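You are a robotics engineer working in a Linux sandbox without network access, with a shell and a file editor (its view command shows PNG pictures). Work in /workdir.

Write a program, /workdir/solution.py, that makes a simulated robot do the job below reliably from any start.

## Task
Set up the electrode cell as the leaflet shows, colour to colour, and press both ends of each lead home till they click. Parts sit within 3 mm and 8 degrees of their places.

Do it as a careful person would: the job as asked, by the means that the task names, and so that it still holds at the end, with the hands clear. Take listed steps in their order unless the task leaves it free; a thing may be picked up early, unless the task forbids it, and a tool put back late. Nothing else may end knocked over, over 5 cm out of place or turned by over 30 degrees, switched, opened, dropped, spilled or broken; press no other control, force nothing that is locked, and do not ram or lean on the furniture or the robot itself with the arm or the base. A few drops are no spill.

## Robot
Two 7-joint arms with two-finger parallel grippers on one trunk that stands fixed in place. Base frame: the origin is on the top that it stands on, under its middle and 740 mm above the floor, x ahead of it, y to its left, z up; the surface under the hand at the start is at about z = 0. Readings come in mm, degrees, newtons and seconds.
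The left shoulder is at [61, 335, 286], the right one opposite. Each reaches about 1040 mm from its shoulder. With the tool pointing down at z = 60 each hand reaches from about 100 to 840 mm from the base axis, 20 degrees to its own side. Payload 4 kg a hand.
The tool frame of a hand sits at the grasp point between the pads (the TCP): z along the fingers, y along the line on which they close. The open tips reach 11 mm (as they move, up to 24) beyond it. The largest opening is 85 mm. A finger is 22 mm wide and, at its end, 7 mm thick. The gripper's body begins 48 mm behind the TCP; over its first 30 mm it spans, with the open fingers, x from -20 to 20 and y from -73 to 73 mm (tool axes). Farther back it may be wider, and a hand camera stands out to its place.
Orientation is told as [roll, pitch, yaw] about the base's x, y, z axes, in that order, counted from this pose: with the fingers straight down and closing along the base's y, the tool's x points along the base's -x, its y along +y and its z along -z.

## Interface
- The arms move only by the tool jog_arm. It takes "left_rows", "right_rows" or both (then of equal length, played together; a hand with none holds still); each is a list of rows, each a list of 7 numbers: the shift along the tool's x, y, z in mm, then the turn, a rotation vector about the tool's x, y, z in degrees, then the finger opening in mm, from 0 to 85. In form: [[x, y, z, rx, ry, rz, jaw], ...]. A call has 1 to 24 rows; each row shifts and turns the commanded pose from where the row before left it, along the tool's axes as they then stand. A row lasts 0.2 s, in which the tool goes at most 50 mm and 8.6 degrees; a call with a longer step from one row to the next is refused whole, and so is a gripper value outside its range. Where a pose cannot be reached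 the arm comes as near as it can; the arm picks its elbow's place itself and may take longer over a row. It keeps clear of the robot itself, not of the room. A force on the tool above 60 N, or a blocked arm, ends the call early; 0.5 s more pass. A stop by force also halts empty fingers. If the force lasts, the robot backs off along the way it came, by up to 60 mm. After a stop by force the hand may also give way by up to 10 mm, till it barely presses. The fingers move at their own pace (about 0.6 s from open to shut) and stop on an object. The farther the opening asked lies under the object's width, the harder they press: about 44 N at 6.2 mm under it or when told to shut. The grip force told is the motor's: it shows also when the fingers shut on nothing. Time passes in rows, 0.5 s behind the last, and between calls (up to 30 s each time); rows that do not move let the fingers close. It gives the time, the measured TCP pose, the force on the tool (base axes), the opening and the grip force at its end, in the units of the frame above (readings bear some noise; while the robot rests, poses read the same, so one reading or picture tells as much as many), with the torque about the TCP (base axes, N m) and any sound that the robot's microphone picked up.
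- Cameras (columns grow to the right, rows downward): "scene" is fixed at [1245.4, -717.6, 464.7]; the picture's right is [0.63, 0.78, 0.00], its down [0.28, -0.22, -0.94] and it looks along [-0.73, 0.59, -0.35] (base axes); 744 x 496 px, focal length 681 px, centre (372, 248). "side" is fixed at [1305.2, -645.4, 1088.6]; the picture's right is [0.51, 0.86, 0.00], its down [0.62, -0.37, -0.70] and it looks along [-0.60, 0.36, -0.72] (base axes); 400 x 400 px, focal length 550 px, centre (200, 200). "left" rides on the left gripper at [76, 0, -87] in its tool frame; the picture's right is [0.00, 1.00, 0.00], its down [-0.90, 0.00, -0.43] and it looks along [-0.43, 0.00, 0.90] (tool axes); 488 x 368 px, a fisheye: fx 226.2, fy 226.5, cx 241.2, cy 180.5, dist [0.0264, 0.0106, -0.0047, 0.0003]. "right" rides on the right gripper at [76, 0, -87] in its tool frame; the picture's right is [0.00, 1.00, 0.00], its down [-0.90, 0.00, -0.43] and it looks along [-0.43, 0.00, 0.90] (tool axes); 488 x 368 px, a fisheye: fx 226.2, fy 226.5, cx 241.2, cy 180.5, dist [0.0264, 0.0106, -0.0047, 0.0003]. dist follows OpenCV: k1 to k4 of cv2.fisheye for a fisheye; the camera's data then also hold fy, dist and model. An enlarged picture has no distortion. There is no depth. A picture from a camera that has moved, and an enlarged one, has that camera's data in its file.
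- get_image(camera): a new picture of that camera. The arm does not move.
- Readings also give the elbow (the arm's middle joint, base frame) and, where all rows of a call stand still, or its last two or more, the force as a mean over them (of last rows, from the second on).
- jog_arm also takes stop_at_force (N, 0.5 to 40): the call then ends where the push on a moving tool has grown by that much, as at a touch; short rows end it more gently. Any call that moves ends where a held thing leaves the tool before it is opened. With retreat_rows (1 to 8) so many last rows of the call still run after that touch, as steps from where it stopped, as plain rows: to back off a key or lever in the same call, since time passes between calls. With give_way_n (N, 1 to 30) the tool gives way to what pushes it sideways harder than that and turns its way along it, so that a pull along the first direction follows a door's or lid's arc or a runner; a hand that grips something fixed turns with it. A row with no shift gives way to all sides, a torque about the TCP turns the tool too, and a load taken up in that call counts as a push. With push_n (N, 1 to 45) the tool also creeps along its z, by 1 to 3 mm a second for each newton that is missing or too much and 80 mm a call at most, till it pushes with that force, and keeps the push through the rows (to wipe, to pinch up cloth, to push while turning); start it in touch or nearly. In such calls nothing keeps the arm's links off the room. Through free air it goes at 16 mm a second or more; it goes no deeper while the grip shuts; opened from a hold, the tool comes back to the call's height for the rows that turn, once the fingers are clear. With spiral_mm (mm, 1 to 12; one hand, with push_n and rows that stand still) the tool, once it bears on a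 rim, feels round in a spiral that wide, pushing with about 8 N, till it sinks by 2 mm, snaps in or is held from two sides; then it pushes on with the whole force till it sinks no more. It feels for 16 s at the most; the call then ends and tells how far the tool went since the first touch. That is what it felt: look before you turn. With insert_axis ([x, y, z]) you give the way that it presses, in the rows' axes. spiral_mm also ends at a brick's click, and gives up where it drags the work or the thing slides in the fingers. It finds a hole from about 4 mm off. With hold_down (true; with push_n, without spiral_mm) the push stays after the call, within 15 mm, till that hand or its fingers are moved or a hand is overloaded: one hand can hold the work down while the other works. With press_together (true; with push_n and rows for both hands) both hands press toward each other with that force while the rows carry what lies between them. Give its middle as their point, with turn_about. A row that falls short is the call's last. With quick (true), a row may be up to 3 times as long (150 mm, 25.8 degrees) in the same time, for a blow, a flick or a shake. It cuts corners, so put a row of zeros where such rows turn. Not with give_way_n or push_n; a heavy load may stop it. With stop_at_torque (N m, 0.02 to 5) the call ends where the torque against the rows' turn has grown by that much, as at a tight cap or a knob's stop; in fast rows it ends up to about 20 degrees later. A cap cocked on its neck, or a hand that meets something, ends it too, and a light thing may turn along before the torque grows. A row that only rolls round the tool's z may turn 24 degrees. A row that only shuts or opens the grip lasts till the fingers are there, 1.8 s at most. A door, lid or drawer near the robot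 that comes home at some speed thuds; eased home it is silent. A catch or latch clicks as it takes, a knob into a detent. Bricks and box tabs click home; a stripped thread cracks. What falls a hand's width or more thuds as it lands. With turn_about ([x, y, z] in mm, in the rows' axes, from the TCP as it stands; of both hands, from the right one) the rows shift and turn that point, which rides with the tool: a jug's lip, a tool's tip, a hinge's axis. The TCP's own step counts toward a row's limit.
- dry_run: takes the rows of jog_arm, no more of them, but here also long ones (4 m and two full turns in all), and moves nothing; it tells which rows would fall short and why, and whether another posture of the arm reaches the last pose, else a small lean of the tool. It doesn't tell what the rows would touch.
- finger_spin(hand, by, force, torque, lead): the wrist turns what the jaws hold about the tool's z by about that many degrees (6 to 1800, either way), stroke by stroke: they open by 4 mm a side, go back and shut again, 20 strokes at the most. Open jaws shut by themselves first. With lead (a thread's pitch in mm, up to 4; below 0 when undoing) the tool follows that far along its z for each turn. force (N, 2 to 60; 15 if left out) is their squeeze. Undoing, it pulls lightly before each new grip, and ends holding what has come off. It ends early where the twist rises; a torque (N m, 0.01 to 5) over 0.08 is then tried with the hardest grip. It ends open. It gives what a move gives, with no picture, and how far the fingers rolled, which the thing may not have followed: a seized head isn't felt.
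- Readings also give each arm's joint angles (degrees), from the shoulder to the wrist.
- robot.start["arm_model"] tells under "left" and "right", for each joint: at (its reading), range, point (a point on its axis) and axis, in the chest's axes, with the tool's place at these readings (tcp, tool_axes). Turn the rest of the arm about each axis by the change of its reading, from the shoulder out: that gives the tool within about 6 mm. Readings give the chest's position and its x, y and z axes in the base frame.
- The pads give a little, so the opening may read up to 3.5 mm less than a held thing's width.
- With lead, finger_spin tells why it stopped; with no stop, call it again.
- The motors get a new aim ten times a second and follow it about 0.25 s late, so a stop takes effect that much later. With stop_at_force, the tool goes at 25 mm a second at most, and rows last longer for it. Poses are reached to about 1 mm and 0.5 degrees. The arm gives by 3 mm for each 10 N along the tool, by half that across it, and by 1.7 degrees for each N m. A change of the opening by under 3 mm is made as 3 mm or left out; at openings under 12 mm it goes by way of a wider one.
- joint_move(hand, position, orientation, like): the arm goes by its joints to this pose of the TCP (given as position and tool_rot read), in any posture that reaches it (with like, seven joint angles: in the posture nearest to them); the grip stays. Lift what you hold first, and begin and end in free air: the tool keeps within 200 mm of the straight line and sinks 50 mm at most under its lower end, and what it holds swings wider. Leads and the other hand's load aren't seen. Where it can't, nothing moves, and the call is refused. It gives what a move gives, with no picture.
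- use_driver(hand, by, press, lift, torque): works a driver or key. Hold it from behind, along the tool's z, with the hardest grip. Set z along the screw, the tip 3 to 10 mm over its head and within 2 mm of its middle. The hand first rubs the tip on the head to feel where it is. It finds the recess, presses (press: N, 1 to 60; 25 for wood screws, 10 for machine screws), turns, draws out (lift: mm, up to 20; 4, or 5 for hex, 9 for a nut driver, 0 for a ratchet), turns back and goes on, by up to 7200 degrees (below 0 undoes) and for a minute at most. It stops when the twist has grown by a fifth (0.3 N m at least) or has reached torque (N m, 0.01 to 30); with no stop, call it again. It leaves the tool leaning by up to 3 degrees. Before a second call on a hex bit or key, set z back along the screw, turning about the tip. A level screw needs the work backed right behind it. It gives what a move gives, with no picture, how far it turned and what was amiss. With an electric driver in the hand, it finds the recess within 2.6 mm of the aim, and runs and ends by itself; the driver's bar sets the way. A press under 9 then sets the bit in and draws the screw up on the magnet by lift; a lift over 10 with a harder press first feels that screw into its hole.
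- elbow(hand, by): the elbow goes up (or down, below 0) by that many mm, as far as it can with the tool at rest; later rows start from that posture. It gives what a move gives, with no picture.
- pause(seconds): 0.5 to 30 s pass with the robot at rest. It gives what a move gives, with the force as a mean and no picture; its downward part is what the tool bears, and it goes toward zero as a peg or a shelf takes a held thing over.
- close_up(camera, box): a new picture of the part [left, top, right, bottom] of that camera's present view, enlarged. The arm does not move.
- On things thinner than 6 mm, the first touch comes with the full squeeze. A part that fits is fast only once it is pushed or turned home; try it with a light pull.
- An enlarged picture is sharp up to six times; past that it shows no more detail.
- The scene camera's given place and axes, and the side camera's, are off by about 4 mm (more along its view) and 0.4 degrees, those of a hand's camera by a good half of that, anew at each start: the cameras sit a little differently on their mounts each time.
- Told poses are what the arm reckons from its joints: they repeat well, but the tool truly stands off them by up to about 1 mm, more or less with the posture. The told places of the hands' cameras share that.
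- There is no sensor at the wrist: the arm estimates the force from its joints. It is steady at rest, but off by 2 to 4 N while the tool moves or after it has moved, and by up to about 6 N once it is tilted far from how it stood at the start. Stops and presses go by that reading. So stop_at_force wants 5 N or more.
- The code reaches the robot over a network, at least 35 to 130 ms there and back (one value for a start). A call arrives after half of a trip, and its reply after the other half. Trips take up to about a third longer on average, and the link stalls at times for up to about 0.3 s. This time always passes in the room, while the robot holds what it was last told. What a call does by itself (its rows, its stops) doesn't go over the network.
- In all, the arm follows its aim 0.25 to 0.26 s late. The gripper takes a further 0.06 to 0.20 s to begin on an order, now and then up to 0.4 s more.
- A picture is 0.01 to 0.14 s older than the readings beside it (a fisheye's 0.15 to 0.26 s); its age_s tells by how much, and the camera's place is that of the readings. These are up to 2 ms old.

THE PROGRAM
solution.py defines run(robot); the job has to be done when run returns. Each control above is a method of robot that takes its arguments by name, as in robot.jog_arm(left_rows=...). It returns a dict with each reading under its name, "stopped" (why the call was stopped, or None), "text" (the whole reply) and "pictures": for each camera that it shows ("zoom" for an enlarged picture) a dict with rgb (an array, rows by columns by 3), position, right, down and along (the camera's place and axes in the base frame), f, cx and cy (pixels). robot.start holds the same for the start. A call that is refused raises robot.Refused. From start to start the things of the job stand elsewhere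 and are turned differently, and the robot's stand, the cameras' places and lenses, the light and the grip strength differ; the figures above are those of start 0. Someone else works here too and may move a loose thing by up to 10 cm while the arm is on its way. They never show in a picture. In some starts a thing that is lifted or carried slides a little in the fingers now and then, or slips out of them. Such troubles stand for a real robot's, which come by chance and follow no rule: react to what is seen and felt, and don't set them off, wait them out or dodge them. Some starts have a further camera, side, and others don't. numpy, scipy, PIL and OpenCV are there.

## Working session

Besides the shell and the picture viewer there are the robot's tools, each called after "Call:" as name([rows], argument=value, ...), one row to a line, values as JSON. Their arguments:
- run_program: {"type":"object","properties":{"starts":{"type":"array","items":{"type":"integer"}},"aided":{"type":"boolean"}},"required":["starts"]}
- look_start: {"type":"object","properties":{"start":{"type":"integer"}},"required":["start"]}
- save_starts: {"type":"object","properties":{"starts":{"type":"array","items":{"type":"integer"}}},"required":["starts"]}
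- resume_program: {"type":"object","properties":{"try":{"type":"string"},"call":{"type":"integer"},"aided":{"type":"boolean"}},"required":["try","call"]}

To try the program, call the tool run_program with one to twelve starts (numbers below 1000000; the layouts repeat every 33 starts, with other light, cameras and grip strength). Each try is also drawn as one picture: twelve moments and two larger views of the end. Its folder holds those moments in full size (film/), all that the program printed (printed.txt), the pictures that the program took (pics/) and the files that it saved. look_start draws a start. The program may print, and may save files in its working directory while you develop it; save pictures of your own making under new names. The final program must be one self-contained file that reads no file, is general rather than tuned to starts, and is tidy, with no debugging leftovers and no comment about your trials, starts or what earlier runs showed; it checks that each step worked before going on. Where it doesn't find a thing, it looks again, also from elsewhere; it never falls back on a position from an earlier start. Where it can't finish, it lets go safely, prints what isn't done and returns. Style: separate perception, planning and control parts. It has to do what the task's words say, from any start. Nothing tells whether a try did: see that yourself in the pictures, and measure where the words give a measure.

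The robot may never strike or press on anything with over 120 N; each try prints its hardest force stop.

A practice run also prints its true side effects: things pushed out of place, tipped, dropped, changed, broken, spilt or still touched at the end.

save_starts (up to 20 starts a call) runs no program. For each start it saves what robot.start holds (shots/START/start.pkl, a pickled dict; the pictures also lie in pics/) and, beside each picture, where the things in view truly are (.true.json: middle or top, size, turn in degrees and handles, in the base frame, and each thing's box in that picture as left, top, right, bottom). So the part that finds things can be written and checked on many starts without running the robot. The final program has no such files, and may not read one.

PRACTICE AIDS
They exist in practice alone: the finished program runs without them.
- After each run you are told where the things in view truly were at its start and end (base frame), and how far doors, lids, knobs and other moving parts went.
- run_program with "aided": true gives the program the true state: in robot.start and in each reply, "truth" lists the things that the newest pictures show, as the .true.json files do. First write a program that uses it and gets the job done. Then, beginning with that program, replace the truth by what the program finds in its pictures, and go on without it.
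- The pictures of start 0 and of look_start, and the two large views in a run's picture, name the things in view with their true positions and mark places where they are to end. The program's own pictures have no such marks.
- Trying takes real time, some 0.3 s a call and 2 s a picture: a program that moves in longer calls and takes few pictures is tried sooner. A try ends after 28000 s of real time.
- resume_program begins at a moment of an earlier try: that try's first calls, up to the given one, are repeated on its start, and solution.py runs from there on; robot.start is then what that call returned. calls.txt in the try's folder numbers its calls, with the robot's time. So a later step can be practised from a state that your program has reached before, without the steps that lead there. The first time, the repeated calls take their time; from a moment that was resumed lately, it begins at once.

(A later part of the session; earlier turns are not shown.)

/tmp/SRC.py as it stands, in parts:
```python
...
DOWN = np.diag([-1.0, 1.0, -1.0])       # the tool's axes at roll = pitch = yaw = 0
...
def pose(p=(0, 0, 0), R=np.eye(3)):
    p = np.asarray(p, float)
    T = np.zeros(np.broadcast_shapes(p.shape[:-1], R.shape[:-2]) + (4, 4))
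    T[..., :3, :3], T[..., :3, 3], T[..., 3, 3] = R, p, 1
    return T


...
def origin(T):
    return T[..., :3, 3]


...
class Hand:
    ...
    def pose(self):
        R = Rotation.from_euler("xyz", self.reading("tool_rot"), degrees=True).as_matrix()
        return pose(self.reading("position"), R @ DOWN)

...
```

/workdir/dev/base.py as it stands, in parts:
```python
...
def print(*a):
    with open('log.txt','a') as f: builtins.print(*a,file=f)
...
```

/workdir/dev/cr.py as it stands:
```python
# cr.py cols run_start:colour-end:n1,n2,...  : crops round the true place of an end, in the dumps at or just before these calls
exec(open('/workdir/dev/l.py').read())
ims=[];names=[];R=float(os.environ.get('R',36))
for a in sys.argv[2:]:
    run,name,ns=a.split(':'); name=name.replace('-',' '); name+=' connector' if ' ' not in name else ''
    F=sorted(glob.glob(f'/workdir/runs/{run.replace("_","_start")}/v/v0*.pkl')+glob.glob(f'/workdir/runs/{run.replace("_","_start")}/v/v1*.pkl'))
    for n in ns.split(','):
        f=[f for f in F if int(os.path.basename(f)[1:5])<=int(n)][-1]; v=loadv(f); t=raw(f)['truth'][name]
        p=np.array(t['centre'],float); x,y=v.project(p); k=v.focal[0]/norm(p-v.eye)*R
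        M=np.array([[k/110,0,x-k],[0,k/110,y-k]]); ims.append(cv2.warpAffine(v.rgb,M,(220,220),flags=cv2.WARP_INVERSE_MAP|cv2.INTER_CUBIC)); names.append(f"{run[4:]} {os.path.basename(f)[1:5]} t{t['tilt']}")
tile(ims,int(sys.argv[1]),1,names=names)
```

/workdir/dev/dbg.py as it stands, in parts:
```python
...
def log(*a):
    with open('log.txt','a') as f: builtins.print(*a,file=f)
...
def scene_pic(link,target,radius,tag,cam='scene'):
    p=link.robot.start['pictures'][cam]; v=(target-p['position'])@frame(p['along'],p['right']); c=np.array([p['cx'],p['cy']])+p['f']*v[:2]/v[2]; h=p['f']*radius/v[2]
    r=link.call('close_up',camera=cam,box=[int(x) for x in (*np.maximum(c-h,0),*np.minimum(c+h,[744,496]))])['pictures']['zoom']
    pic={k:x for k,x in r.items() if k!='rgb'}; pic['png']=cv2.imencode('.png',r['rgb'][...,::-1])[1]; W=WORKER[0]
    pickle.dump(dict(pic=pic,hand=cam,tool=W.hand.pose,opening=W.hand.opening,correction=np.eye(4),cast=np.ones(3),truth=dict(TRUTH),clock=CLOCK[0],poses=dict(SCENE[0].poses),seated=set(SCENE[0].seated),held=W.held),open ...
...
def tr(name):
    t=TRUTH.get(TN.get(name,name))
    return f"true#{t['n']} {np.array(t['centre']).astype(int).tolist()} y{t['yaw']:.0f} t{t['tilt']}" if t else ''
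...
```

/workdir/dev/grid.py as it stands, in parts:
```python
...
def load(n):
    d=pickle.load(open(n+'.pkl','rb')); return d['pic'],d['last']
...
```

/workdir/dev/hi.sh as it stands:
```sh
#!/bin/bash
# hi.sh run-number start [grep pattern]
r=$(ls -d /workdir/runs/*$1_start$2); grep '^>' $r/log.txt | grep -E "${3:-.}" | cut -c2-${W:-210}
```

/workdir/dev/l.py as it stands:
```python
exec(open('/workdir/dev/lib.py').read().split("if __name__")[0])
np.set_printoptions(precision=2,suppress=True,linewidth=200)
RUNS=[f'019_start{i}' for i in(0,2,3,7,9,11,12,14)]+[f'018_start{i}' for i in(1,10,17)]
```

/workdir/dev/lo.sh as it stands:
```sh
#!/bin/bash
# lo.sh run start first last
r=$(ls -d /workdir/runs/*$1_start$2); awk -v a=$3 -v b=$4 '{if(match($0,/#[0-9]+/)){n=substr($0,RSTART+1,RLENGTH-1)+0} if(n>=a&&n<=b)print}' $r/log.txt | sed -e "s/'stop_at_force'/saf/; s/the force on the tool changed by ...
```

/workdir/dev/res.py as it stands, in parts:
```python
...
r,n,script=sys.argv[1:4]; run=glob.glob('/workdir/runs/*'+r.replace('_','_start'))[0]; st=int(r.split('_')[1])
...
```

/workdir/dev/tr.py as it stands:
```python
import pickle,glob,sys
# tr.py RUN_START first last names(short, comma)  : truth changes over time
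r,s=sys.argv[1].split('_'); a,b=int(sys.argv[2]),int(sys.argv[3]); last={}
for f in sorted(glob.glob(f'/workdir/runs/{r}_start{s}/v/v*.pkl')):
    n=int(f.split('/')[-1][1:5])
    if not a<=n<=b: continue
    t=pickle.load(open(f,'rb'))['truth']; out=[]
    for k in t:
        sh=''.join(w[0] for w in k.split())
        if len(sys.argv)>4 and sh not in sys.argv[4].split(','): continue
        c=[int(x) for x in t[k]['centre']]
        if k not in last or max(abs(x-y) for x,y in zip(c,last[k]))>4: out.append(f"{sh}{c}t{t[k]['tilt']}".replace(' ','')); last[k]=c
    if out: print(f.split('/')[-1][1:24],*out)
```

View /tmp/v.png

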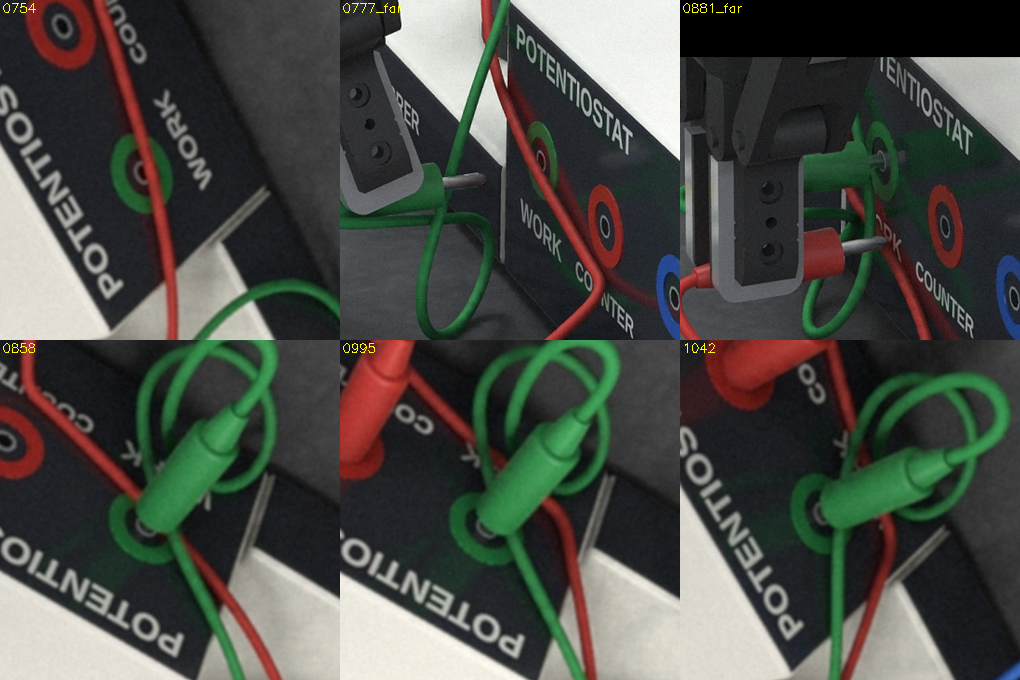

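```bash
cd /workdir && python3 dev/sum.py 055; W=200 dev/hi.sh 055 76 'green conn|press ' | grep -B3 -A1 -E 'green conn' | tail -42
```

```text
72: gl ma li yes be re ge REFUSED joint_move was refused: it found no way there; nothing moved REFUSED joint_move was refused: it found no way there; nothing moved REFUSED joint_move was refused: it found no way there; nothing moved REFUSED joint_move was refused: it found no way there; nothing moved REFUSED joint_move was refused: it found no way there; nothing moved REFUSED joint_move was refused: it found no way there; nothing moved REFUSED joint_move was refused: it found no way there; nothing moved REFUSED joint_move was refused: it found no way there; nothing moved REFUSED joint_move was refused: it found no way there; nothing moved REFUSED joint_move was refused: it found no way there; nothing moved REFUSED joint_move was refused: it found no way there; nothing moved REFUSED joint_move was refused: it found no way there; nothing moved REFUSED joint_move was refused: it found no way there; nothing moved REFUSED joint_move was refused: it found no way there; nothing moved REFUSED joint_move was refused: it found no way there; nothing moved bcFRR.. gc.. rcF.. bpF.. gp.. rp..  | ['755'] end cpu 90 clock 1125.3 
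73: gl ma li ye be re ge bcF#329[has moved in fingers] bcB.. gc.. rcF...P gp... rpH.. bp...  | ['845'] end cpu 90 clock 1298.2 
76: gl ma li ye bes re ge bc#297[hand can't get at blue connector] bc#324[hand can't get at blue connector] gcF.. rc.. bc#483[hand can't get at blue connector] bcFF?F#615[hand can't get at blue connector] bc?FHF#759[fingers don't hold blue connector] bcHFF#866[hand can't get at blue connector] bcFFF?.. bpF.. gp.. rp.. bc.P  | ['1321'] end cpu 218 clock 2132.3 
77: gl ma liss ye be re ge bc.. gc#356[arm was stopped on its way] gcF.. rcF#550[something is in hand's way] rcBF...P bpF.. gp.. rp..  | ['929'] end cpu 105 clock 1463.0 
82: gl ma li ye be re ge bcF???FF.. gcF.. rcF.. gp.. rp#810[has slipped out] rp.. bp..  | ['960'] end cpu 119 clock 1532.4 
86: gl ma liF#131[has slipped out] liF ye be re ge bcF.. gc.. rcHF#550[has slipped out] rc#551[arm was stopped on its way] rcFFF#672[something is under fingers] rcFFF#782[something is under fingers] rcFFF#893[something is under fingers] rcF#953[hand can't get at red connector] rcHF.. gpFH.. rp.. bp..  | ['1369'] end cpu 219 clock 2279.4 
89: gl maF li ye be re ge bcF?.. gc#446[arm was stopped on its way] gc...... rc#573[arm was stopped on its way] rcF#607[arm was stopped on its way] rcFF.. gp...P rp.. bp.. gp.P rp.P  | ['1081'] end cpu 120 clock 1591.9 Not done: green plug
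92: gl maF li ye bes re ge bcFF.. gc.. rcF.. gp.. rpF.. bpF#799[something is under fingers] bpF..  | ['915'] end cpu 97 clock 1476.1 
93: gl ma liF#126[isn't where it was] liRRRR#156[hand finds no way] liBRRRRRRRRRRRR#164[there is no place to look from] liRRRRRRRRRRRR#164[there is no place to look from] liRRRRRRRRRRRR#164[there is no place to look from] liRRRRRRRRRRRR#164[there is no place to look from] liRRRRRRRRRRRR#164[there is no place to look from] liRRRRRRRRRRRR#164[there is no place to look from]  | ['164'] end cpu 63 clock 285.8 Given up, as there is no place to look from.
Not done: lid, yellow electrode, blue electrode, red electrode, green electrode, blue connector, green connector, red connector, blue plug, green plug, red
94: gl ma li ye be re ge bcF???R#553[isn't found] bc#589[isn't found] gcH.. rcFFF.. bc?#860[isn't found] bc#896[isn't found] bc#932[isn't found] bc#968[isn't found] bc??#1020[isn't found] bc??#1068[isn't found]  | ['1068'] end cpu 130 clock 1597.8 Given up, as the blue connector isn't found.
Not done: blue connector, blue plug, green plug, red plug
104: gl ma li ye be re ge bcFFRRR#391[hand finds no way] bcB.. gcF.. rcF.. gp.. rp.. bpF..  | ['861'] end cpu 101 clock 1322.6 
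117:  ????? | ['75'] end cpu 18 clock 114.9 Given up, as the potentiostat isn't found.
Not done: glass, magnet, lid, yellow electrode, blue electrode, red electrode, green electrode, blue connector, green connector, red connector, blue plug, gr
 sketch green connector [ 880.2 -317.2    7.7]z[0.19, 0.98, 0.02]y50.1 true#18 [877, -318, 8] y167 t90
      ends ['green connector', 'green plug']  [0, 222, 0]
#273 inspect_end green connector = True [ 879.8 -318.6    6.9]z[0.19, 0.98, 0.05]y168.8 d[-0.4 -1.4 -0.8] true#273 [877, -318, 8] y167 t90 cpu4
      ends ['green connector', 'green plug']  [0, 175, 0]
 #333 inspect_end green connector = True [ 879.7 -318.8    7.1]z[0.23, 0.97, -0.02]y166.7 d[-0.1 -0.2  0.2] true#333 [877, -318, 8] y167 t90 cpu3
 #333 plan_install green connector = Plan(inf) 
 #333 plan_fetch green connector = Plan(4.5 tilt -149 G[ 1.6 21.2 -0.3] to [ 679.7 -297.5    7.5]z[0.23, 0.97, 0.0]y166.7) 
   #337 refine green connector = True [ 879.6 -318.8    7.2]z[0.22, 0.97, -0.02]y167.1 d[-0.1  0.   0. ] true#337 [877, -318, 8] y167 t90 
  #342 take green connector  
   #351 let_go green connector  [ 679.5 -296.8    7. ]z[0.23, 0.97, -0.0]y166.8  true#351 [677, -296, 8] y158 t90 
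  #351 put_down green connector  
 #351 fetch green connector  
      ends ['green connector']  [0, 131, 0]
 #360 inspect_end green connector = True [ 679.9 -297.1    7.2]z[0.38, 0.92, -0.02]y157.4 d[ 0.4 -0.3  0.2] true#360 [677, -296, 8] y158 t90 
 #360 plan_install green connector = Plan(7.8 tilt -90 G[  2.7  21.9 -10.5] to [ 542.2 -132.1  146.9]z[0.01, -0.02, 1.0]y170.5) 
  #364 refine green connector = True [ 680.1 -297.     7.2]z[0.38, 0.93, -0.02]y157.8 d[ 0.2  0.  -0. ] true#364 [677, -296, 8] y158 t90 
 #369 take green connector  
 #374 lay_out green connector  
  #378 sight green connector = [-11.4   1.2  21.3]z[-1.0, -0.0, -0.04]y89.9 
     press [-0.2  0.2  0. ] 3.0:0 2.3:1 1.7:3 0.6:4 -0.4:5
     press [-0.3  0.6  0. ] 10.9:5 9.6:6 8.5:9 8.1:11 6.1:11 5.7:12 2.5:11!
  #398 let_go green connector  [ 542.5 -131.4  146.4]z[0.0, -0.02, 1.0]y170.3  true#398 [541, -131, 150] y-180 t4 
 #398 insert green connector = True 
 #403 check green connector = True [ 542.9 -132.   148.8]z[0.03, 0.02, 1.0]y170.3 d[ 0.4 -0.5  2.4] true#403 [541, -131, 150] y-180 t4 
#403 attempt green connector  cpu10
     press [0. 0. 0.] 5.0:0 2.9:0 1.9:1 1.1:2 0.4:3 -0.3:5
--
     press [-0.3 -0.   0.2] 4.9:0 3.4:1 2.0:1 0.8:2 0.1:4 -1.0:5
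     press [ 0.3  0.  -0.2] 8.4:9 8.1:10 7.5:11 7.2:12 6.6:14 5.4:15 3.8:16 2.3:16 -3.0:15!
     press [ 0.5 -0.5 -0. ] 5.0:10 4.8:13 4.7:15 4.6:17 4.5:21 4.6:24 4.1:26 4.1:29 4.2:32
#1308 check green connector = True [ 542.  -134.2  149.1]z[0.02, -0.01, 1.0]y170.3 d[-0.9 -1.2  0.2] true#1308 [540, -133, 150] y-168 t2 
```

```bash
cd /workdir && sed -n 120,352p src/c_things.py
```

```text
    x, y = np.moveaxis(np.clip(view.project(places), 0, view.size - 1).astype(int), -1, 0)
    return free[y, x]


def stub_scores(body, colour, views, stubs):
    """How well the views bear out a cable, from -1 to 1, on each of these rows of places beside a connector's body."""
    cables = [sum((1 + (lead == colour)) * view.sample(LOOKS[lead][0], stubs) for lead in LEADS) for view in views]
    return (np.array([beside(body, view, stubs) for view in views]) * (np.array(cables) - 1)).mean((0, 2))


def threaded_end(body, colour, views):
    """A kinked cable may run out through its connector's bore. If so: by how much to flip the body for that to be its lower end."""
    flip, roll, slant = grid([0, 180], np.arange(0, 360, 45), [90, 78, 66, 54])
    stubs = carry(body @ spin(X, flip), -8 * Z - np.arange(4.0, 14)[:, None] * heading(roll, slant)[:, None])
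    shown = np.array([beside(body, view, stubs) for view in views]) * (stubs[..., 2] > 0)
    bare = 1 - np.array([view.sample(LOOKS[colour][0], stubs) for view in views])
    score = (shown * (1 - 3 * bare)).sum((0, 2)) / (shown.sum((0, 2)) + 4)
    return [flip[score.argmax()]] if score.max() > 0.55 else []


def find_tail(body, colour, views, flips):
    """Turn a connector's body so that its tail is where the views show one. Also tells how much
    better that is than a tail at the other end."""
    flip, roll = grid(flips, np.arange(0, 360, 6))
    poses = body @ spin(X, flip) @ spin(Z, roll)
    along, around = grid(np.arange(-9.0, 2), np.arange(0, 360, 45))
    score = stub_scores(body, colour, views, carry(poses, TAILS["connector"] + along[:, None] * X + 1.2 * heading(around)[:, [2, 0, 1]]))
    best = score.argmax()
    return poses[best], score[best] - 1.3 * score[flip != flip[best]].max(initial=0)


def is_wedged(body, colour, views):
    """Whether a cable leaves its connector on two opposite sides: it is then folded back under the body."""
    roll, station, slant = grid(np.arange(0, 360, 10), np.arange(-9.0, 10, 2), [-30, 0, 30])
    roots = 7.5 * heading(roll) + station[:, None] * Z
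    score = stub_scores(body, colour, views, carry(body, roots[:, None] + np.arange(1.5, 11)[:, None] * heading(roll, slant)[:, None]))
    return score[angle(heading(roll), heading(roll[score.argmax()])) > 120].max() > 0.3


def find_leaflet(views, open_side):
    """The leaflet is too large for one view: try it everywhere along the wall, against all of them."""
    x, y, yaw = grid(np.arange(150, 960, 24), np.arange(60, 380, 20), np.arange(-42, 43, 7))
    guesses = pose(np.c_[x, -open_side * y, 0 * x], turn(Z, yaw + 90 + 90 * open_side))
    model = KINDS["leaflet"].model
    places, outward, _ = outline(model, np.array([0, -500, 420]), 32)
    score = 0
    for view in views:
        inside, outside = (carry(guesses, places + side * outward) for side in (-18, 18))
        step = np.log((view.sample(0, inside) + 15) / (view.sample(0, outside) + 15))
        score = score + (np.tanh(2 * step) * view.shows(inside) * view.shows(outside)).sum(1)
    return best_fit(model, views, guesses[np.argsort(score)[-3:]], (15, 15, 1, 0.1, 0.1, 5), 25)


def sort_of(name):
    return name.split()[-1]


def colour_of(name):
    return name.split()[0]


def ends_of(colour):
    return [f"{colour} plug", f"{colour} connector"]


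def other_end(name):
    return next(end for end in ends_of(colour_of(name)) if end != name)


def middle(name, T):
    return carry(T, KINDS[name].model[0][0].mean(0))


def is_upright(T):
    return abs(T[2, 2]) > 0.7


def mark(names, name, belongs):
    (names.add if belongs else names.discard)(name)


def around(place, reach):
    return [(place[i] - reach, place[i] + reach) for i in (0, 1)]


class Scene:
    """Where the things are believed to be."""

    def __init__(self, open_side):
        self.open_side, self.kinds, self.poses = open_side, dict(KINDS), {}
        self.seated, self.racked = set(), list(HOLES)
        self.hints = {}                 # where to look first for things whose pose isn't known
        self.doubtful = set()           # ends of leads that are too covered to tell how they lie
        self.wedged = set()             # connectors that lie on a tight fold of their cable
        self.threaded = set()           # connectors whose cable runs out through the bore
        self.lifted = set()             # colours of the leads that have hung free, and so can't be wedged
        self.cables = {}                # by colour, places on the leads round the end that was inspected last
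        self.other_arm = []
        self.misses = []                # tool poses at which taking a part, or putting it in, went wrong
        self.fixed = [post([60, y, 0], [60, y, 335], 52) for y in (-330, 330)]          # the robot's own columns
        self.fixed += [post(0 * Z, 150 * Z, 75), post(0 * Z, 1000 * Z, 30), box([-430, -230], [-999, 999], [0, 1500]),
                       box([-999, 2000], sorted([-420 * open_side, -620 * open_side]), [0, 1500])]      # and the walls

    def solids(self, names):
        return [solid for name in names if name in self.poses for solid in placed(self.poses[name], KINDS[name].solids)]

    def obstacles(self, without=(), floor=0.0, other_arm=True):
        unknown = [] if "leaflet" in self.poses else [box([150, 1150], [-600, 600], [0, 270])]
        things = self.solids(name for name in self.poses
                             if name not in without and (name in self.seated or sort_of(name) not in TAILS))
        return Obstacles(self.fixed + self.other_arm * other_arm + unknown + things, floor)

    def tethered(self, name, hang=0.0, without=()):
        """The obstacles for a hand that holds a part, or holds its cable so far from it."""
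        world = self.obstacles(without)
        if sort_of(name) in TAILS and other_end(name) in self.seated:
            world.leash = origin(self.poses[other_end(name)]), CABLE - hang
        return world

    def cruise(self):
        """The height above which no cable hangs."""
        return 175.0 if any(sort_of(name) == "connector" for name in self.seated) else 0.0

    def ground(self, name):
        """The height of what a thing stands on."""
        line = self.poses[name][:3, 3] * [1, 1, 0] + np.arange(0.5, self.poses[name][2, 3] + 2)[:, None] * Z
        return float((Obstacles(self.solids(["potentiostat", "holder"])).distance(line) < 0).sum())

    def note(self, name, T):
        """Put a thing down as being at this pose; what it carries goes along."""
        for part in self.seated:
            if SEATS[part][0] == name:
                self.note(part, T @ invert(self.poses[name]) @ self.poses[part])
        self.poses[name] = T
        if name == "holder":
            self.poses.update({f"{colour} electrode": T @ pose([RACK[colour], 0, 68]) for colour in self.racked})

    def lose(self, name, place):
        if name not in ("potentiostat", "holder"):        # those stay in the way till they are found
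            self.poses.pop(name, None)
        self.hints[name] = place * [1, 1, 0]

    def unrack(self, name):
        self.racked = [colour for colour in self.racked if f"{colour} electrode" != name]
        self.kinds["holder"] = holder(self.racked)

    def seat(self, name):
        host, seat = SEATS[name]
        return self.poses[host] @ seat

    def standout(self, name):
        """How far an end of a lead was seen to stand out of its seat."""
        return max((invert(self.seat(name)) @ self.poses[name])[2, 3], 0)

    def is_proud(self, name):
        return self.standout(name) > (3.5 if name in PLUGS else 2.5)

    def stubs(self):
        """The first stretch of cable of each connector that is on, where that is still straight."""
        return Obstacles([solid for name in self.seated.intersection(CONNECTORS)
                          for solid in placed(self.poses[name], [post(TAILS["connector"], TAILS["connector"] + 21 * X, 2)])], -np.inf)

    def strands(self, name):
        """Places on the leads that may get in the way as this part is taken, with the costs of snagging them and of
        touching them. The least tug at a cable that hangs from the cell pulls the lid off."""
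        if sort_of(name) not in TAILS:
            return []
        own, touch = self.cables[colour_of(name)], 12 if self.wedged else 1
        own = own[Obstacles(self.solids([name]), -np.inf).distance(own[:, :3]) > 7]
        return [(own[own[:, 3] <= 3.6], 1.5, touch), (own[own[:, 3] > 3.6], 14, touch),
                *((self.cables[colour], 60 if f"{colour} connector" in self.seated else 14, touch)
                  for colour in LEADS if colour != colour_of(name))]

    def cord(self, name, views):
        """How the cable runs from an end of a lead."""
        tails = self.poses[name][None]
        if sort_of(name) == "connector" and name in self.doubtful:
            flip, roll = grid([0, 180], np.arange(0, 360, 15))
            tails = tails @ spin(X, flip) @ spin(Z, roll)
        return trace_cable(colour_of(name), views, Obstacles(self.solids(["potentiostat", name])),
                           carry(tails, TAILS[sort_of(name)]), axis(tails, 2 if sort_of(name) == "plug" else 0))

    def find_ends(self, colour, views):
        """Note the loose ends of a lead that are among the places on it; gives their names."""
        loose, found = [name for name in ends_of(colour) if name not in self.seated], {}
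        seats = Obstacles([solid for name in (*ends_of(colour), f"{colour} electrode")
                           for solid in placed(self.seat(name), KINDS[name].solids)], -np.inf)
        thick = self.cables[colour]
        thick = thick[(thick[:, 3] > 3.6) & (seats.distance(thick[:, :3]) > 6)]
        attitudes = frame(np.r_[heading(*grid(np.arange(0, 360, 45), [0, -40, 40])), [Z, -Z]], [0.3, 0.5, 0.1])
        for _ in range(3):
            if len(thick):
                near = norm(thick[:, :3] - thick[thick[:, 3].argmax(), :3]) < 25
                guesses, thick = pose(thick[near, :3].mean(0), attitudes), thick[~near]
                fits = {name: best_fit(KINDS[name].model, views, guesses, (4, 4, 4, 20, 20, 20), 6) for name in loose}
                name = max(loose, key=lambda name: fits[name][1])
                if fits[name][1] > found.get(name, 0.3):
                    self.poses[name], found[name] = fits[name]
        for name, share in found.items():
            margin = np.inf
            if sort_of(name) == "connector":
                flips = threaded_end(self.poses[name], colour, views)
                self.poses[name], margin = find_tail(self.poses[name], colour, views, flips or [0, 180])
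                mark(self.threaded, name, flips)
                mark(self.wedged, name, colour not in self.lifted and is_wedged(self.poses[name], colour, views))
            mark(self.doubtful, name, margin < 0.08 or share < KINDS[name].enough)
        return list(found)

    def search(self, name, views, area=TABLE, most=4):
        """Where in the views a thing may be, as (pose, share of its outline seen), best first."""
        kind, found = self.kinds[name], []
        others = [other for other in self.poses if other != name]
        screens = Obstacles(self.fixed + self.solids(other for other in others if other in self.seated
                                                     or other == "leaflet" or "electrode" in other and name != "holder"))
        supports = Obstacles(self.solids(other for other in others if other in ("potentiostat", "holder")))
        for rest in kind.rests:
            marks = [(*spot, view) for view in views for spot in spots(view, rest.look, rest.height, rest.radius, rest.inner, area)]
            tried = 0
            for _, place, view in sorted(marks, key=lambda one: -one[0]):
                ray = np.linspace(place, view.eye, 200)
                if tried == most * kind.patience or screens.distance(ray[6:], 5).min() < 2:
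                    continue
                inside = np.flatnonzero(supports.distance(ray - rest.height * Z + Z, 5) < 0) if rest.height < 30 else []
                if len(inside) and supports.distance(ray, 5).min() < 0:         # it lies on top of something
                    if name == "glass":                                         # but that would roll off
                        continue
                    place = ray[inside[-1]]
                guesses = pose(place - rest.height * Z, turn(Z, np.arange(rest.turns) * 360 / rest.turns)) @ rest.attitude
                found.append(best_fit(kind.model, [view], guesses, rest.spread, rest.reach))
                tried += 1
        found.sort(key=lambda one: -one[1])
        return [(T, share) for i, (T, share) in enumerate(found)
                if all(norm(origin(T) - origin(better)) > 12 for better, _ in found[:i])]
```

```bash
cd /workdir && ls runs/055_start76; cat > dev/fin.py <<'E'
# fin.py RUN [starts]: the last truth, relative to where things belong
import pickle,glob,sys,numpy as np
for r in sorted(glob.glob(f'/workdir/runs/{sys.argv[1]}_start*'),key=lambda r:int(r.split('start')[1])):
    s=r.split('start')[1]
    if sys.argv[2:] and s not in sys.argv[2:]: continue
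    t=pickle.load(open(sorted(glob.glob(r+'/v/v*.pkl'))[-1],'rb'))['truth']
    if not t: continue
    c=lambda n:np.array(t[n]['centre'],float); p=c('potentiostat')
    print(s,'mag',np.round(c('stirring magnet')-c('glass cell'))[:2],'lid',c('cell lid')[2],'el',[(round(c(n)[2],1),t[n]['tilt']) for n in('yellow gas tube','blue electrode','green electrode','red electrode')],
      'con',[(round(c(n+' connector')[2],1),t[n+' connector']['tilt']) for n in('blue','green','red')],'plug',[round(abs(c(n+' plug')[1]-p[1]),1) for n in('blue','green','red')])
E
python3 dev/fin.py 055 | sed 's/np.float64//g'; python3 dev/fin.py 054 | sed 's/np.float64//g'; python3 - <<'E'
import pickle,glob
t=pickle.load(open(sorted(glob.glob('/workdir/runs/055_start76/v/v*.pkl'))[-1],'rb'))['truth']; print(t['green connector']); print(t['green electrode'])
E
```

```text
calls.txt
film
film.png
log.txt
pics
printed.txt
solution.py
v
72 mag [ 0. -1.] lid 98.0 el [((107.0), 0), ((106.0), 3), ((106.0), 0), ((106.0), 0)] con [((148.0), 3), ((148.0), 0), ((148.0), 0)] plug [(71.0), (71.0), (71.0)]
73 mag [0. 1.] lid 98.0 el [((107.0), 0), ((106.0), 0), ((106.0), 2), ((106.0), 3)] con [((148.0), 0), ((148.0), 2), ((148.0), 3)] plug [(72.0), (72.0), (72.0)]
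76 mag [-1.  1.] lid 98.0 el [((107.0), 0), ((106.0), 0), ((106.0), 1), ((106.0), 0)] con [((148.0), 1), ((150.0), 2), ((148.0), 0)] plug [(72.0), (72.0), (72.0)]
77 mag [1. 0.] lid 98.0 el [((107.0), 0), ((106.0), 0), ((106.0), 0), ((108.0), 3)] con [((148.0), 3), ((148.0), 0), ((150.0), 4)] plug [(72.0), (72.0), (71.0)]
82 mag [-1.  0.] lid 98.0 el [((107.0), 0), ((106.0), 0), ((106.0), 0), ((106.0), 3)] con [((148.0), 0), ((148.0), 0), ((148.0), 3)] plug [(71.0), (71.0), (71.0)]
86 mag [-1.  1.] lid 98.0 el [((107.0), 0), ((106.0), 3), ((106.0), 0), ((106.0), 0)] con [((148.0), 3), ((148.0), 0), ((148.0), 0)] plug [(72.0), (72.0), (72.0)]
89 mag [ 1. 12.] lid 98.0 el [((107.0), 0), ((106.0), 0), ((106.0), 3), ((106.0), 3)] con [((148.0), 0), ((148.0), 3), ((148.0), 3)] plug [(71.0), (78.0), (71.0)]
92 mag [0. 1.] lid 98.0 el [((107.0), 0), ((106.0), 0), ((106.0), 0), ((106.0), 3)] con [((148.0), 0), ((148.0), 0), ((148.0), 2)] plug [(72.0), (71.0), (72.0)]
93 mag [0. 0.] lid 11.0 el [((52.0), 0), ((51.0), 0), ((51.0), 0), ((51.0), 0)] con [((7.0), 90), ((8.0), 90), ((6.0), 90)] plug [(44.0), (166.0), (59.0)]
94 mag [-1.  2.] lid 98.0 el [((107.0), 0), ((106.0), 0), ((106.0), 0), ((106.0), 1)] con [((-733.0), 95), ((148.0), 0), ((148.0), 1)] plug [(261.0), (187.0), (156.0)]
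104 mag [0. 1.] lid 98.0 el [((107.0), 0), ((106.0), 1), ((106.0), 0), ((106.0), 0)] con [((148.0), 1), ((148.0), 0), ((148.0), 0)] plug [(72.0), (72.0), (72.0)]
117 mag [ 91. -20.] lid 11.0 el [((52.0), 0), ((51.0), 0), ((51.0), 0), ((51.0), 0)] con [((8.0), 90), ((8.0), 90), ((8.0), 90)] plug [(125.0), (224.0), (55.0)]
59 mag [0. 0.] lid 98.0 el [((107.0), 0), ((106.0), 0), ((106.0), 0), ((106.0), 0)] con [((148.0), 1), ((8.0), 94), ((7.0), 90)] plug [(233.0), (88.0), (151.0)]
{'name': 'green connector', 'centre': [540.0, -133.0, 150.0], 'size': [22.0, 15.0, 21.0], 'yaw': -168.0, 'tilt': 2, 'foot_top_z': [139.0, 161.0], 'n': 1321}
{'name': 'green electrode', 'centre': [543.0, -132.0, 106.0], 'size': [12.0, 12.0, 82.0], 'yaw': -16.0, 'tilt': 1, 'foot_top_z': [65.0, 147.0], 'n': 1321}
```

```bash
cd /workdir && W=200 dev/hi.sh 055 94 | grep -v share | awk '{if(match($0,/#[0-9]+/)){n=substr($0,RSTART+1,RLENGTH-1)+0} if(n>=250&&n<=440)print}'; python3 dev/tr.py 055_94 250 1100 bc,bp,gc,gp,rc,rp,l,p,il,eh | head -40
```

```text
#254 inspect_end blue connector = True [737.9 -35.    6.8]z[-0.35, -0.94, -0.04]y-20.5 d[ 2.8 -4.9 -3.7] true#254 [735, -34, 7] y158 t90 cpu4
      ends ['green connector']  WEDGED {'blue connector'} [0, 136, 112]
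#263 inspect_end green connector = True [ 779.  -264.2    7.2]z[-0.98, -0.2, 0.02]y-78.3 d[-1.3 -0.2 -0.5] true#263 [780, -268, 7] y-78 t90 cpu4
      ends ['red connector', 'red plug']  WEDGED {'blue connector'} [173, 3, 169]
#272 inspect_end red connector = True [ 725.  -142.8    7.6]z[-0.72, 0.69, 0.06]y-134.6 d[-1.7  0.4 -0.2] true#272 [724, -145, 6] y-135 t90 cpu7
      ends ['blue connector', 'blue plug']  WEDGED {'blue connector'} [250, 0, 51]
 #281 inspect_end blue plug = True [843.9   0.1   6.3]z[0.9, -0.42, 0.07]y65.6 d[-0.6 -0.8  0.4] true#281 [843, 1, 6] y74 t90 cpu4
 #281 plan_fetch blue plug = Plan(4.2 tilt 135 G[-0.  21.3 -9.7] to [ 699.4 -332.2    6. ]z[0.57, -0.82, 0.0]y35.1) 
   #285 refine blue plug = True [843.5   0.8   6.3]z[0.91, -0.4, 0.07]y67.0 d[-0.4  0.6 -0. ] true#285 [843, 1, 6] y74 t90 
  #290 take blue plug  
  #292 lay_out blue plug TROUBLE the blue plug has slipped out true#292 [469, -190, 1058] y-58 t127
 #292 fetch blue plug TROUBLE the blue plug has slipped out true#292 [469, -190, 1058] y-58 t127
#292 shake_out blue plug TROUBLE the blue plug has slipped out true#292 [469, -190, 1058] y-58 t127
      ends []  WEDGED {'blue connector'} [0, 202, 61]
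#301 inspect_end blue connector = False [737.3 -35.2   7.5]z[1.0, 0.0, 0.0]y0.0  true#301 [-871, 19, -733] y-63 t95 
#316 survey  = [4] 
#328 survey  = [4] 
      ends ['green connector']  WEDGED {'blue connector'} [0, 111, 0]
#337 inspect_end green connector = True [ 770.1 -263.3    7.1]z[0.25, -0.97, -0.07]y8.9 d[-8.9  0.9 -0.1] true#337 [773, -263, 10] y14 t90 
      ends []  WEDGED {'blue connector'} [0, 294, 0]
#346 inspect_end red connector = False [ 725.  -142.8    7.6]z[-0.72, 0.69, 0.06]y-134.6  true#346 [679, 0, 7] y-117 t90 
      ends ['red connector', 'red plug']  WEDGED {'blue connector'} [0, 122, 158]
#359 inspect_end red connector = True [679.5   4.    7.1]z[0.89, -0.47, 0.02]y-117.6  true#359 [679, 0, 7] y-117 t90 cpu4
      ends []  WEDGED {'blue connector'} [0, 194, 113]
 #371 inspect_end blue plug = False 
 #383 survey  = [4] 
 #395 survey  = [4] 
#395 shake_out blue plug TROUBLE the blue plug isn't found true#395 [-1040, 143, -734] y-23 t90
#407 survey  = [4] 
#419 survey  = [4] 
      ends ['green connector']  WEDGED {'blue connector'} [0, 147, 0]
#428 inspect_end green connector = True [ 769.7 -263.5    7.2]z[0.23, -0.97, 0.03]y14.9 d[-0.4 -0.2  0.2] true#428 [773, -263, 10] y14 t90 
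      ends ['red connector', 'red plug']  WEDGED {'blue connector'} [0, 124, 186]
#438 inspect_end red connector = True [679.8   4.    7.1]z[0.87, -0.49, 0.09]y-118.9 d[ 0.3 -0.   0. ] true#438 [679, 0, 7] y-117 t90 cpu4
0251_inspect_end-blue-c gc[455,-118,65]t0 gc[780,-268,7]t90 gp[918,-187,6]t90 rc[724,-145,6]t90 rp[844,-100,6]t90 bc[735,-34,7]t90 bp[843,1,6]t90 l[504,182,133]t0 p[530,-118,56]t0 eh[220,-174,27]t0
0295_inspect_end-blue-c gc[773,-263,10]t90 gp[784,-98,6]t90 rc[679,0,7]t90 rp[612,67,6]t90 bc[-1083,165,-721]t47 bp[-1036,145,-734]t90
0298_inspect_end-blue-c bc[-871,19,-733]t95
0307_survey-.pkl l[417,301,133]t0
0621_attempt-green-conn gc[603,-312,11]t0 gp[788,-103,6]t90
0648_sight-green-connec gc[440,-135,175]t0 gp[400,-305,6]t90
0671_check-green-connec gc[440,-135,147]t0
0704_inspect_end-red-co rc[636,-297,8]t90 rp[628,-29,14]t58
0731_inspect_end-red-co rp[603,-36,10]t71
0758_inspect_end-red-co rp[588,-40,12]t65
0785_sight-red-connecto rc[471,-131,166]t5 rp[511,-271,6]t90
0789_sight-red-connecto rc[474,-131,172]t4
0813_check-red-connecto rc[472,-129,148]t1
```

```bash
cd /workdir && W=200 dev/lo.sh 055 94 284 293 | grep -v '^>'; grep -n "def plan_layout" -A32 src/e_plan.py; R=45 python3 dev/cr.py 4 055_94:blue:248,251,254,275 055_76:green:403,1308,1307,402
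```

```text
  #286 t424.8 r5 [805.2, 7.0, 50.3] [0, 49, 170] F [-0.2, 1.8, -1.8] o 28.8 {saf: 6.0} 
  #287 t426.2 r4 [817.4, 5.4, 40.3] [0, 49, 170] F [-0.6, 0.1, -0.7] o 28.8 {saf: 6.0} 
  #288 t428.6 r9 [831.9, 4.2, 27.7] [0, 49, 170] F [0.9, 0.1, -0.6] o 28.8 {saf: 6.0} 
  #289 t429.8 r1 [831.6, 3.1, 26.7] [0, 49, 170] F [0.7, -0.1, -0.5] o 12.0  
  #290 t431.9 r8 [831.1, 3.5, 62.5] [0, 49, 170] F [0.7, 0.7, -0.6] o 12.0 {saf: 12} ['heard: thud']
  #291 t434.1 r7 [689.9, -46.4, 303.5] [-1, 45, -167] F [1.5, -0.6, -0.9] o 12.0  
  #292 t437.3 r22 [690.0, -45.6, 489.5] [-1, 45, -167] F [1.1, 1.6, -0.3] o 3.6  ['STOP 14 (right hand): the held thing left the tool; the commanded pose is now the measured one']
  #293 t439.8 r9 [653.3, -67.5, 148.9] [-13, 14, 177] F [0.2, -1.1, -0.4] o 3.6  ['the left upper arm leant on something, up to 6 N', 'heard: thud, thud, thud, thud']
349:def plan_layout(arm, scene, name, held, plan):
350-    """Ways to lift a lead by one end, from above the other, and to let the other down on a free spot: four tool poses
351-    and a posture each. They are near to the pose and the posture in which the held end is to be put down or in."""
352-    other, world = other_end(name), scene.obstacles()
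353-    spots, crowding = free_spots(scene, other)
354-    x, y, _ = carry(invert(scene.poses["potentiostat"]), spots).T
355-    crowding += 6 * np.exp(-norm(spots - origin(plan.goal)) / 60) + abs(x + 130) / 200 + abs(y + 215) / 30
356-    if not len(spots):
357-        return []
358-    spot = spots[crowding.argmin()]
359-    start = origin(scene.poses[other]) * [1, 1, 0] if other in scene.poses else spot
360-    places = np.array([start + 280 * Z, start + (DANGLE + 180) * Z, spot + (DANGLE + 180) * Z, spot + (DANGLE - 60) * Z])
361-    yaw, lean = grid(np.arange(0, 360, 15), [0, 25, 50])
362-    outward = turn(Z, np.degrees(np.arctan2(*(places - arm.shoulder).T[1::-1])))
363-    attitudes = outward @ (turn(Y, -lean) @ turn(Z, yaw) @ (plan.goal @ invert(held))[:3, :3])[:, None]
364-    wished = pose(places, attitudes) @ pose(-carry(held, DROOP[sort_of(name)]))
365-    tools = np.array([[arm.raised(T, 0) for T in stops] for stops in wished])
366-    postures, cost = arm.best_postures(tools[:, ::-1], world, 2.2)
367-    cost += (gap(tools, wished)[0] @ [0, 0.005, 0.01, 0.03] + lean / 25 + abs(postures - plan.place_posture).max(1)
368-             + squeeze(world.room(tools, hand_spheres(15)).min(1) / 4))
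369-    return [(tools[i], arm.solve(tools[i, 0], postures[i], 12)[0]) for i in cheapest(cost)[:5]]
370-
371-
372-def plan_touch(arm, world, places):
373-    """The tool pose and the posture to bear down on one of these places with closed fingertips."""
374-    which, tilt, bearing, roll = grid(range(len(places)), [0, 15, 30], np.arange(0, 360, 45), np.arange(0, 360, 45))
375-    R = turn(Z, bearing) @ turn(Y, tilt) @ DOWN @ turn(Z, roll)
376-    corner = 11 * abs(R[:, 2, 0]) + 7 * abs(R[:, 2, 1])
377-    tools = backed(pose(places[which.astype(int)] + corner[:, None] * Z, R), tip_reach(0))
378-    postures, cost = arm.best_postures(np.stack([backed(tools, HOVER), tools], 1), world)
379-    cost += tilt / 30 + squeeze(np.min([world.room(backed(tools, d), hand_spheres(0)) for d in (0, HOVER)], 0) / 8)
380-    return [(tools[i], postures[i]) for i in cheapest(cost)[:6]]
381-
```

View /tmp/v.png

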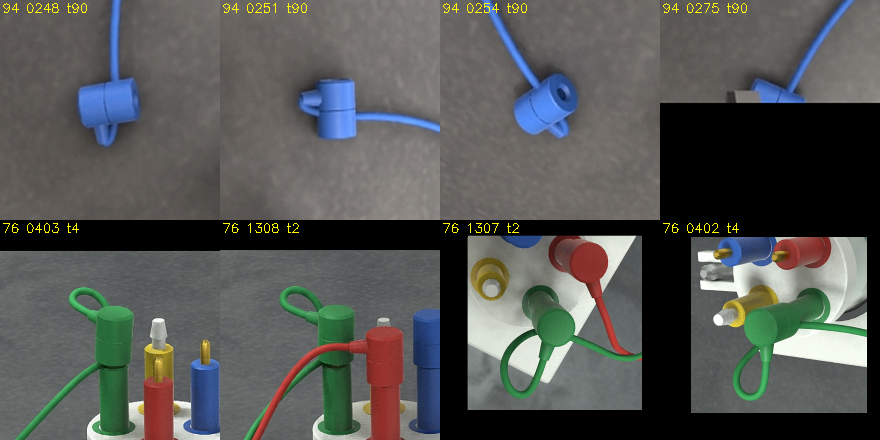

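```bash
cd /workdir && for f in runs/0[45]*/log.txt; do n=$(grep -c '^>#[0-9]* shake_out' $f); if [ $n -gt 0 ]; then echo "$(dirname $f | cut -d/ -f2) L$(( $(dirname $f | sed 's/.*start//') % 33 )): $(grep '^>#[0-9]* shake_out' $f | sed 's/shake_out //; s/true#.*//; s/cpu.*//; s/>//' | tr '\n' ' ' | cut -c1-170)"; fi; done; ls dev | tr '\n' ' '
```

```text
046_start38 L5: #319 green TROUBLE something is under the fingers  #427 green TROUBLE the green plug isn't found  #493 green TROUBLE the green plug isn't found  #561 green TROUBLE the gr
047_start38 L5: #330 green plug   
048_start49 L16: #298 green plug   #512 green plug   #608 green plug   #714 green plug   
048_start56 L23: #340 green plug   
048_start59 L26: #352 blue plug   
048_start60 L27: #339 green plug TROUBLE the fingers don't hold the green plug  
048_start61 L28: #339 blue plug   
048_start71 L5: #304 green plug   #415 green plug TROUBLE the green plug isn't found  #503 green plug TROUBLE the green plug isn't found  #580 green plug TROUBLE the green plug isn't fou
048_start84 L18: #299 blue plug   
055_start104 L5: #302 green plug   
055_start82 L16: #303 green plug   #429 red plug   
055_start86 L20: #349 red plug   
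055_start89 L23: #326 green plug   
055_start92 L26: #326 blue plug   
055_start94 L28: #292 blue plug TROUBLE the blue plug has slipped out  #395 blue plug TROUBLE the blue plug isn't found  #462 blue plug TROUBLE the blue plug isn't found  #529 blue plug T
base.py cr.py dbg.py e1.py e10.py e2.py e3.py e4.py e5.py e6.py e7.py e8.py e9.py ed.py fin.py grid.py hi.sh kin.py l.py lib.py lo.sh mk.sh ov.py res.py rt.py s1.py sheet.py slips.py sum.py t1.py t10.py t11.py t12.py t13.py t14.py t15.py t16.py t17.py t18.py t19.py t2.py t20.py t21.py t22.py t23.py t24.py t25.py t26.py t27.py t28.py t29.py t3.py t30.py t31.py t32.py t33.py t34.py t35.py t36.py t37.py t38.py t39.py t4.py t40.py t41.py t42.py t43.py t44.py t5.py t6.py t7.py t8.py t9.py tab.py tn.py tr.py x1.py x10.py x11.py x12.py x13.py x14.py x15.py x16.py x17.py x18.py x2.py x3.py x4.py x5.py x6.py x7.py x8.py x9.py 
```

```bash
cd /workdir && cat dev/res.py dev/x18.py; cat dev/mk.sh; sed -n 283,293p runs/055_start94/calls.txt | cut -c1-150
```

```text
# res.py RUN_START DUMPNUMBER script.py : solution.py that goes on from the state of that dump; script defines go(job)
import sys,glob,pickle,base64,numpy as np,subprocess
r,n,script=sys.argv[1:4]; run=glob.glob('/workdir/runs/*'+r.replace('_','_start'))[0]; st=int(r.split('_')[1])
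d=pickle.load(open(glob.glob(f'{run}/v/v{int(n):04d}_*.pkl')[0],'rb')); d.pop('pic')
try: s=pickle.load(open(f'{run}/v/start.pk','rb'))
except FileNotFoundError:
    s=pickle.load(open(f'/workdir/shots/{st}/start.pkl','rb'))
s={k:s[k] for k in('arm_model','chest position','chest axes','pictures')}
for p in s['pictures'].values(): p['rgb']=p['rgb'].shape if hasattr(p['rgb'],'shape') else p['rgb']
blob=base64.b64encode(pickle.dumps((d,s,int(n)),4)).decode()
body=''.join(open(f).read() for f in sorted(glob.glob('/workdir/src/*.py'))+['/workdir/dev/dbg.py',script])
open('/workdir/solution.py','w').write(body+f'''
import base64
class Fake:
    def __init__(s,robot,start): s.robot,s.start=robot,start
    def __getattr__(s,k): return getattr(s.robot,k)
def _run(robot):
    d,s,n=pickle.loads(base64.b64decode("{blob}"))
    for p in s['pictures'].values(): p['rgb']=np.zeros(p['rgb'],np.uint8)
    job=Job(Fake(robot,{{**robot.start,**robot.pause(seconds=0.5),**s}})); COUNT[0]=n+2
    job.hand.correction,job.hand.cast=d['correction'],d['cast']; S=job.scene
    S.poses.update(d['poses']); S.seated=set(d['seated'])
    for name in S.seated: S.unrack(name)
    for k,v in d.get('scene',{{}}).items(): setattr(S,k,v)
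    if d.get('far') is not None: job.observer.scene_camera.correction=d['far']
    S.other_arm=job.helper.hand.solids()
    job.observer.calibrated=True; go(job)
''')
def go(job):
    job.helper.hand.cast=job.hand.link.colour_cast(job.helper.hand.name); job.scene.lifted.add('blue')
    job.install(['blue connector'])
#!/bin/bash
cd /workdir; cat "$@" > solution.py
283 422.1 s jog_arm
284 423.1 s pause
285 423.1 s close_up
286 424.8 s jog_arm
287 426.2 s jog_arm
288 428.6 s jog_arm
289 429.8 s jog_arm
290 431.9 s jog_arm
291 434.1 s jog_arm
292 437.3 s jog_arm
293 439.8 s jog_arm
```

```bash
cd /workdir && cat > dev/x19.py <<'E'
def go(job):
    h=job.hand; h.jaw=3; L=h.link
    def snap(tag):
        scene_pic(L,np.array([720,-50,150.]),330,tag); log('>',tag,origin(h.pose),h.opening,*[f"{n[0]}{n.split()[1][0]} {tr(n)}" for n in('blue connector','blue plug','red connector','green plug')])
    snap('a')
    R=Rotation.from_euler('xyz',[-1,45,-167],degrees=True).as_matrix()@DOWN
    h.go(pose([689.9,-46.4,303.5],R),40); snap('b')
    for z in (340,380,420,460,500,560):
        h.go(pose([689.9,-46.4,z],R),14); snap(f'z{z}')
E
python3 dev/res.py 055_94 285 dev/x19.py
```

```text
(no output)
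```

Call:
resume_program(try="055_start94", call=290, aided=true)

```text
start 94: the program ran to its end; ended at 444 s after 17 calls; force stops 0; side effects: blue plug is still touched; picture: runs/056_start94/film.png
truly, at the start (base frame, mm): glass cell middle [521.0, 11.0, 30.0], turned 179.0 degrees; stirring magnet middle [604.0, -266.0, 6.0], turned -114.0 degrees; cell lid middle [198.0, -312.0, 11.0], turned -85.0 degrees; green electrode middle [239.0, -179.0, 51.0], turned -14.0 degrees; red electrode middle [162.0, -159.0, 51.0], turned -14.0 degrees; blue electrode middle [278.0, -189.0, 51.0], turned -14.0 degrees; yellow gas tube middle [201.0, -169.0, 52.0], turned -14.0 degrees; green connector middle [780.0, -268.0, 7.0], turned -78.0 degrees; green plug middle [918.0, -187.0, 6.0], turned 10.0 degrees; red connector middle [724.0, -145.0, 6.0], turned -135.0 degrees; red plug middle [844.0, -100.0, 6.0], turned -99.0 degrees; blue connector middle [735.0, -34.0, 7.0], turned 158.0 degrees; blue plug middle [843.0, 1.0, 6.0], turned 74.0 degrees; leaflet middle [504.0, 182.0, 133.0], turned 3.0 degrees; potentiostat middle [530.0, -118.0, 56.0], turned 0.0 degrees
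truly, at the end (base frame, mm): glass cell middle [455.0, -117.0, 65.0], turned 158.0 degrees; stirring magnet middle [455.0, -116.0, 45.0], turned -117.0 degrees; cell lid middle [455.0, -105.0, 98.0], turned 1.0 degrees; green electrode middle [442.0, -131.0, 106.0], turned -101.0 degrees; red electrode middle [469.0, -130.0, 106.0], turned -161.0 degrees; blue electrode middle [468.0, -104.0, 106.0], turned -35.0 degrees; yellow gas tube middle [441.0, -104.0, 107.0], turned 50.0 degrees; green connector middle [781.0, -268.0, 7.0], turned -73.0 degrees; green plug middle [805.0, -106.0, 6.0], turned -77.0 degrees; red connector middle [520.0, -93.0, 70.0], turned -9.0 degrees; red plug middle [658.0, -47.0, 90.0], turned 3.0 degrees; blue connector middle [640.0, -76.0, 186.0], turned 130.0 degrees; blue plug middle [698.0, -46.0, 537.0], turned -147.0 degrees; blue lead middle [685.0, -53.0, 351.0]; red lead middle [621.0, -61.0, 170.0]
```

```bash
cd /workdir && cat runs/056_start94/log.txt | cut -c1-260 | sed 's/true#[0-9]* //g'; RAW=1 python3 dev/ov.py 4 0.42 056_94:$(ls runs/056_start94/v | grep '^v' | cut -c2-5 | tr '\n' ',' | sed 's/,$//')
```

```text
> a [831.5   3.2  62.6] 12.0 bc [1040, -214, 223] y-170 t76 bp [842, 1, 42] y-102 t90 rc [774, -219, 6] y-54 t90 gp [922, -128, 6] y-106 t90
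  #289 t435.5 jog_a r8 [689.7, -46.5, 303.6] [-1, 45, -167] F [0.9, 0.2, -1.4] o 12.0  ['heard: thud, thud, thud']
> b [689.7 -46.5 303.6] 12.0 bc [687, -256, 13] y-167 t59 bp [698, -45, 282] y-147 t113 rc [513, -94, 47] y-70 t94 gp [804, -108, 6] y-76 t90
  #291 t436.7 jog_a r3 [689.0, -47.7, 339.7] [-1, 45, -167] F [-1.3, -0.2, 0.1] o 12.0  ['heard: thud']
> z340 [689.  -47.7 339.7] 12.0 bc [729, -195, 9] y-176 t107 bp [698, -46, 318] y-147 t113 rc [517, -107, 47] y-111 t103 gp [805, -106, 6] y-77 t90
  #293 t438.1 jog_a r3 [689.9, -48.1, 379.0] [-1, 45, -167] F [-0.8, 1.4, -1.8] o 12.0  
> z380 [689.9 -48.1 379. ] 12.0 bc [710, -125, 11] y133 t144 bp [699, -45, 357] y-147 t113 rc [517, -106, 47] y-105 t104 gp [805, -106, 6] y-77 t90
  #295 t439.3 jog_a r3 [690.2, -47.1, 419.1] [-1, 45, -167] F [-0.6, 1.7, -2.0] o 12.0  
> z420 [690.2 -47.1 419.1] 12.0 bc [675, -49, 41] y119 t174 bp [699, -45, 397] y-147 t113 rc [517, -105, 47] y-79 t102 gp [805, -106, 6] y-77 t90
  #297 t440.6 jog_a r3 [689.6, -47.2, 458.7] [-1, 45, -167] F [-1.1, -0.9, -1.3] o 12.0  
> z460 [689.6 -47.2 458.7] 12.0 bc [678, -66, 80] y91 t175 bp [698, -45, 437] y-147 t113 rc [517, -105, 47] y-84 t102 gp [805, -106, 6] y-77 t90
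  #299 t441.9 jog_a r3 [689.6, -47.3, 499.0] [-1, 45, -167] F [0.6, -0.6, -2.9] o 12.0  
> z500 [689.6 -47.3 499. ] 12.0 bc [645, -75, 126] y101 t168 bp [698, -45, 477] y-147 t113 rc [517, -105, 47] y-85 t101 gp [805, -106, 6] y-77 t90
  #301 t444.3 jog_a r5 [689.5, -48.1, 559.7] [-1, 45, -167] F [-1.3, 1.8, -1.2] o 12.0  
> z560 [689.5 -48.1 559.7] 12.0 bc [640, -76, 186] y131 t164 bp [698, -46, 537] y-147 t113 rc [520, -93, 70] y-9 t56 gp [805, -106, 6] y-77 t90
> end cpu 2 clock 444.3
```

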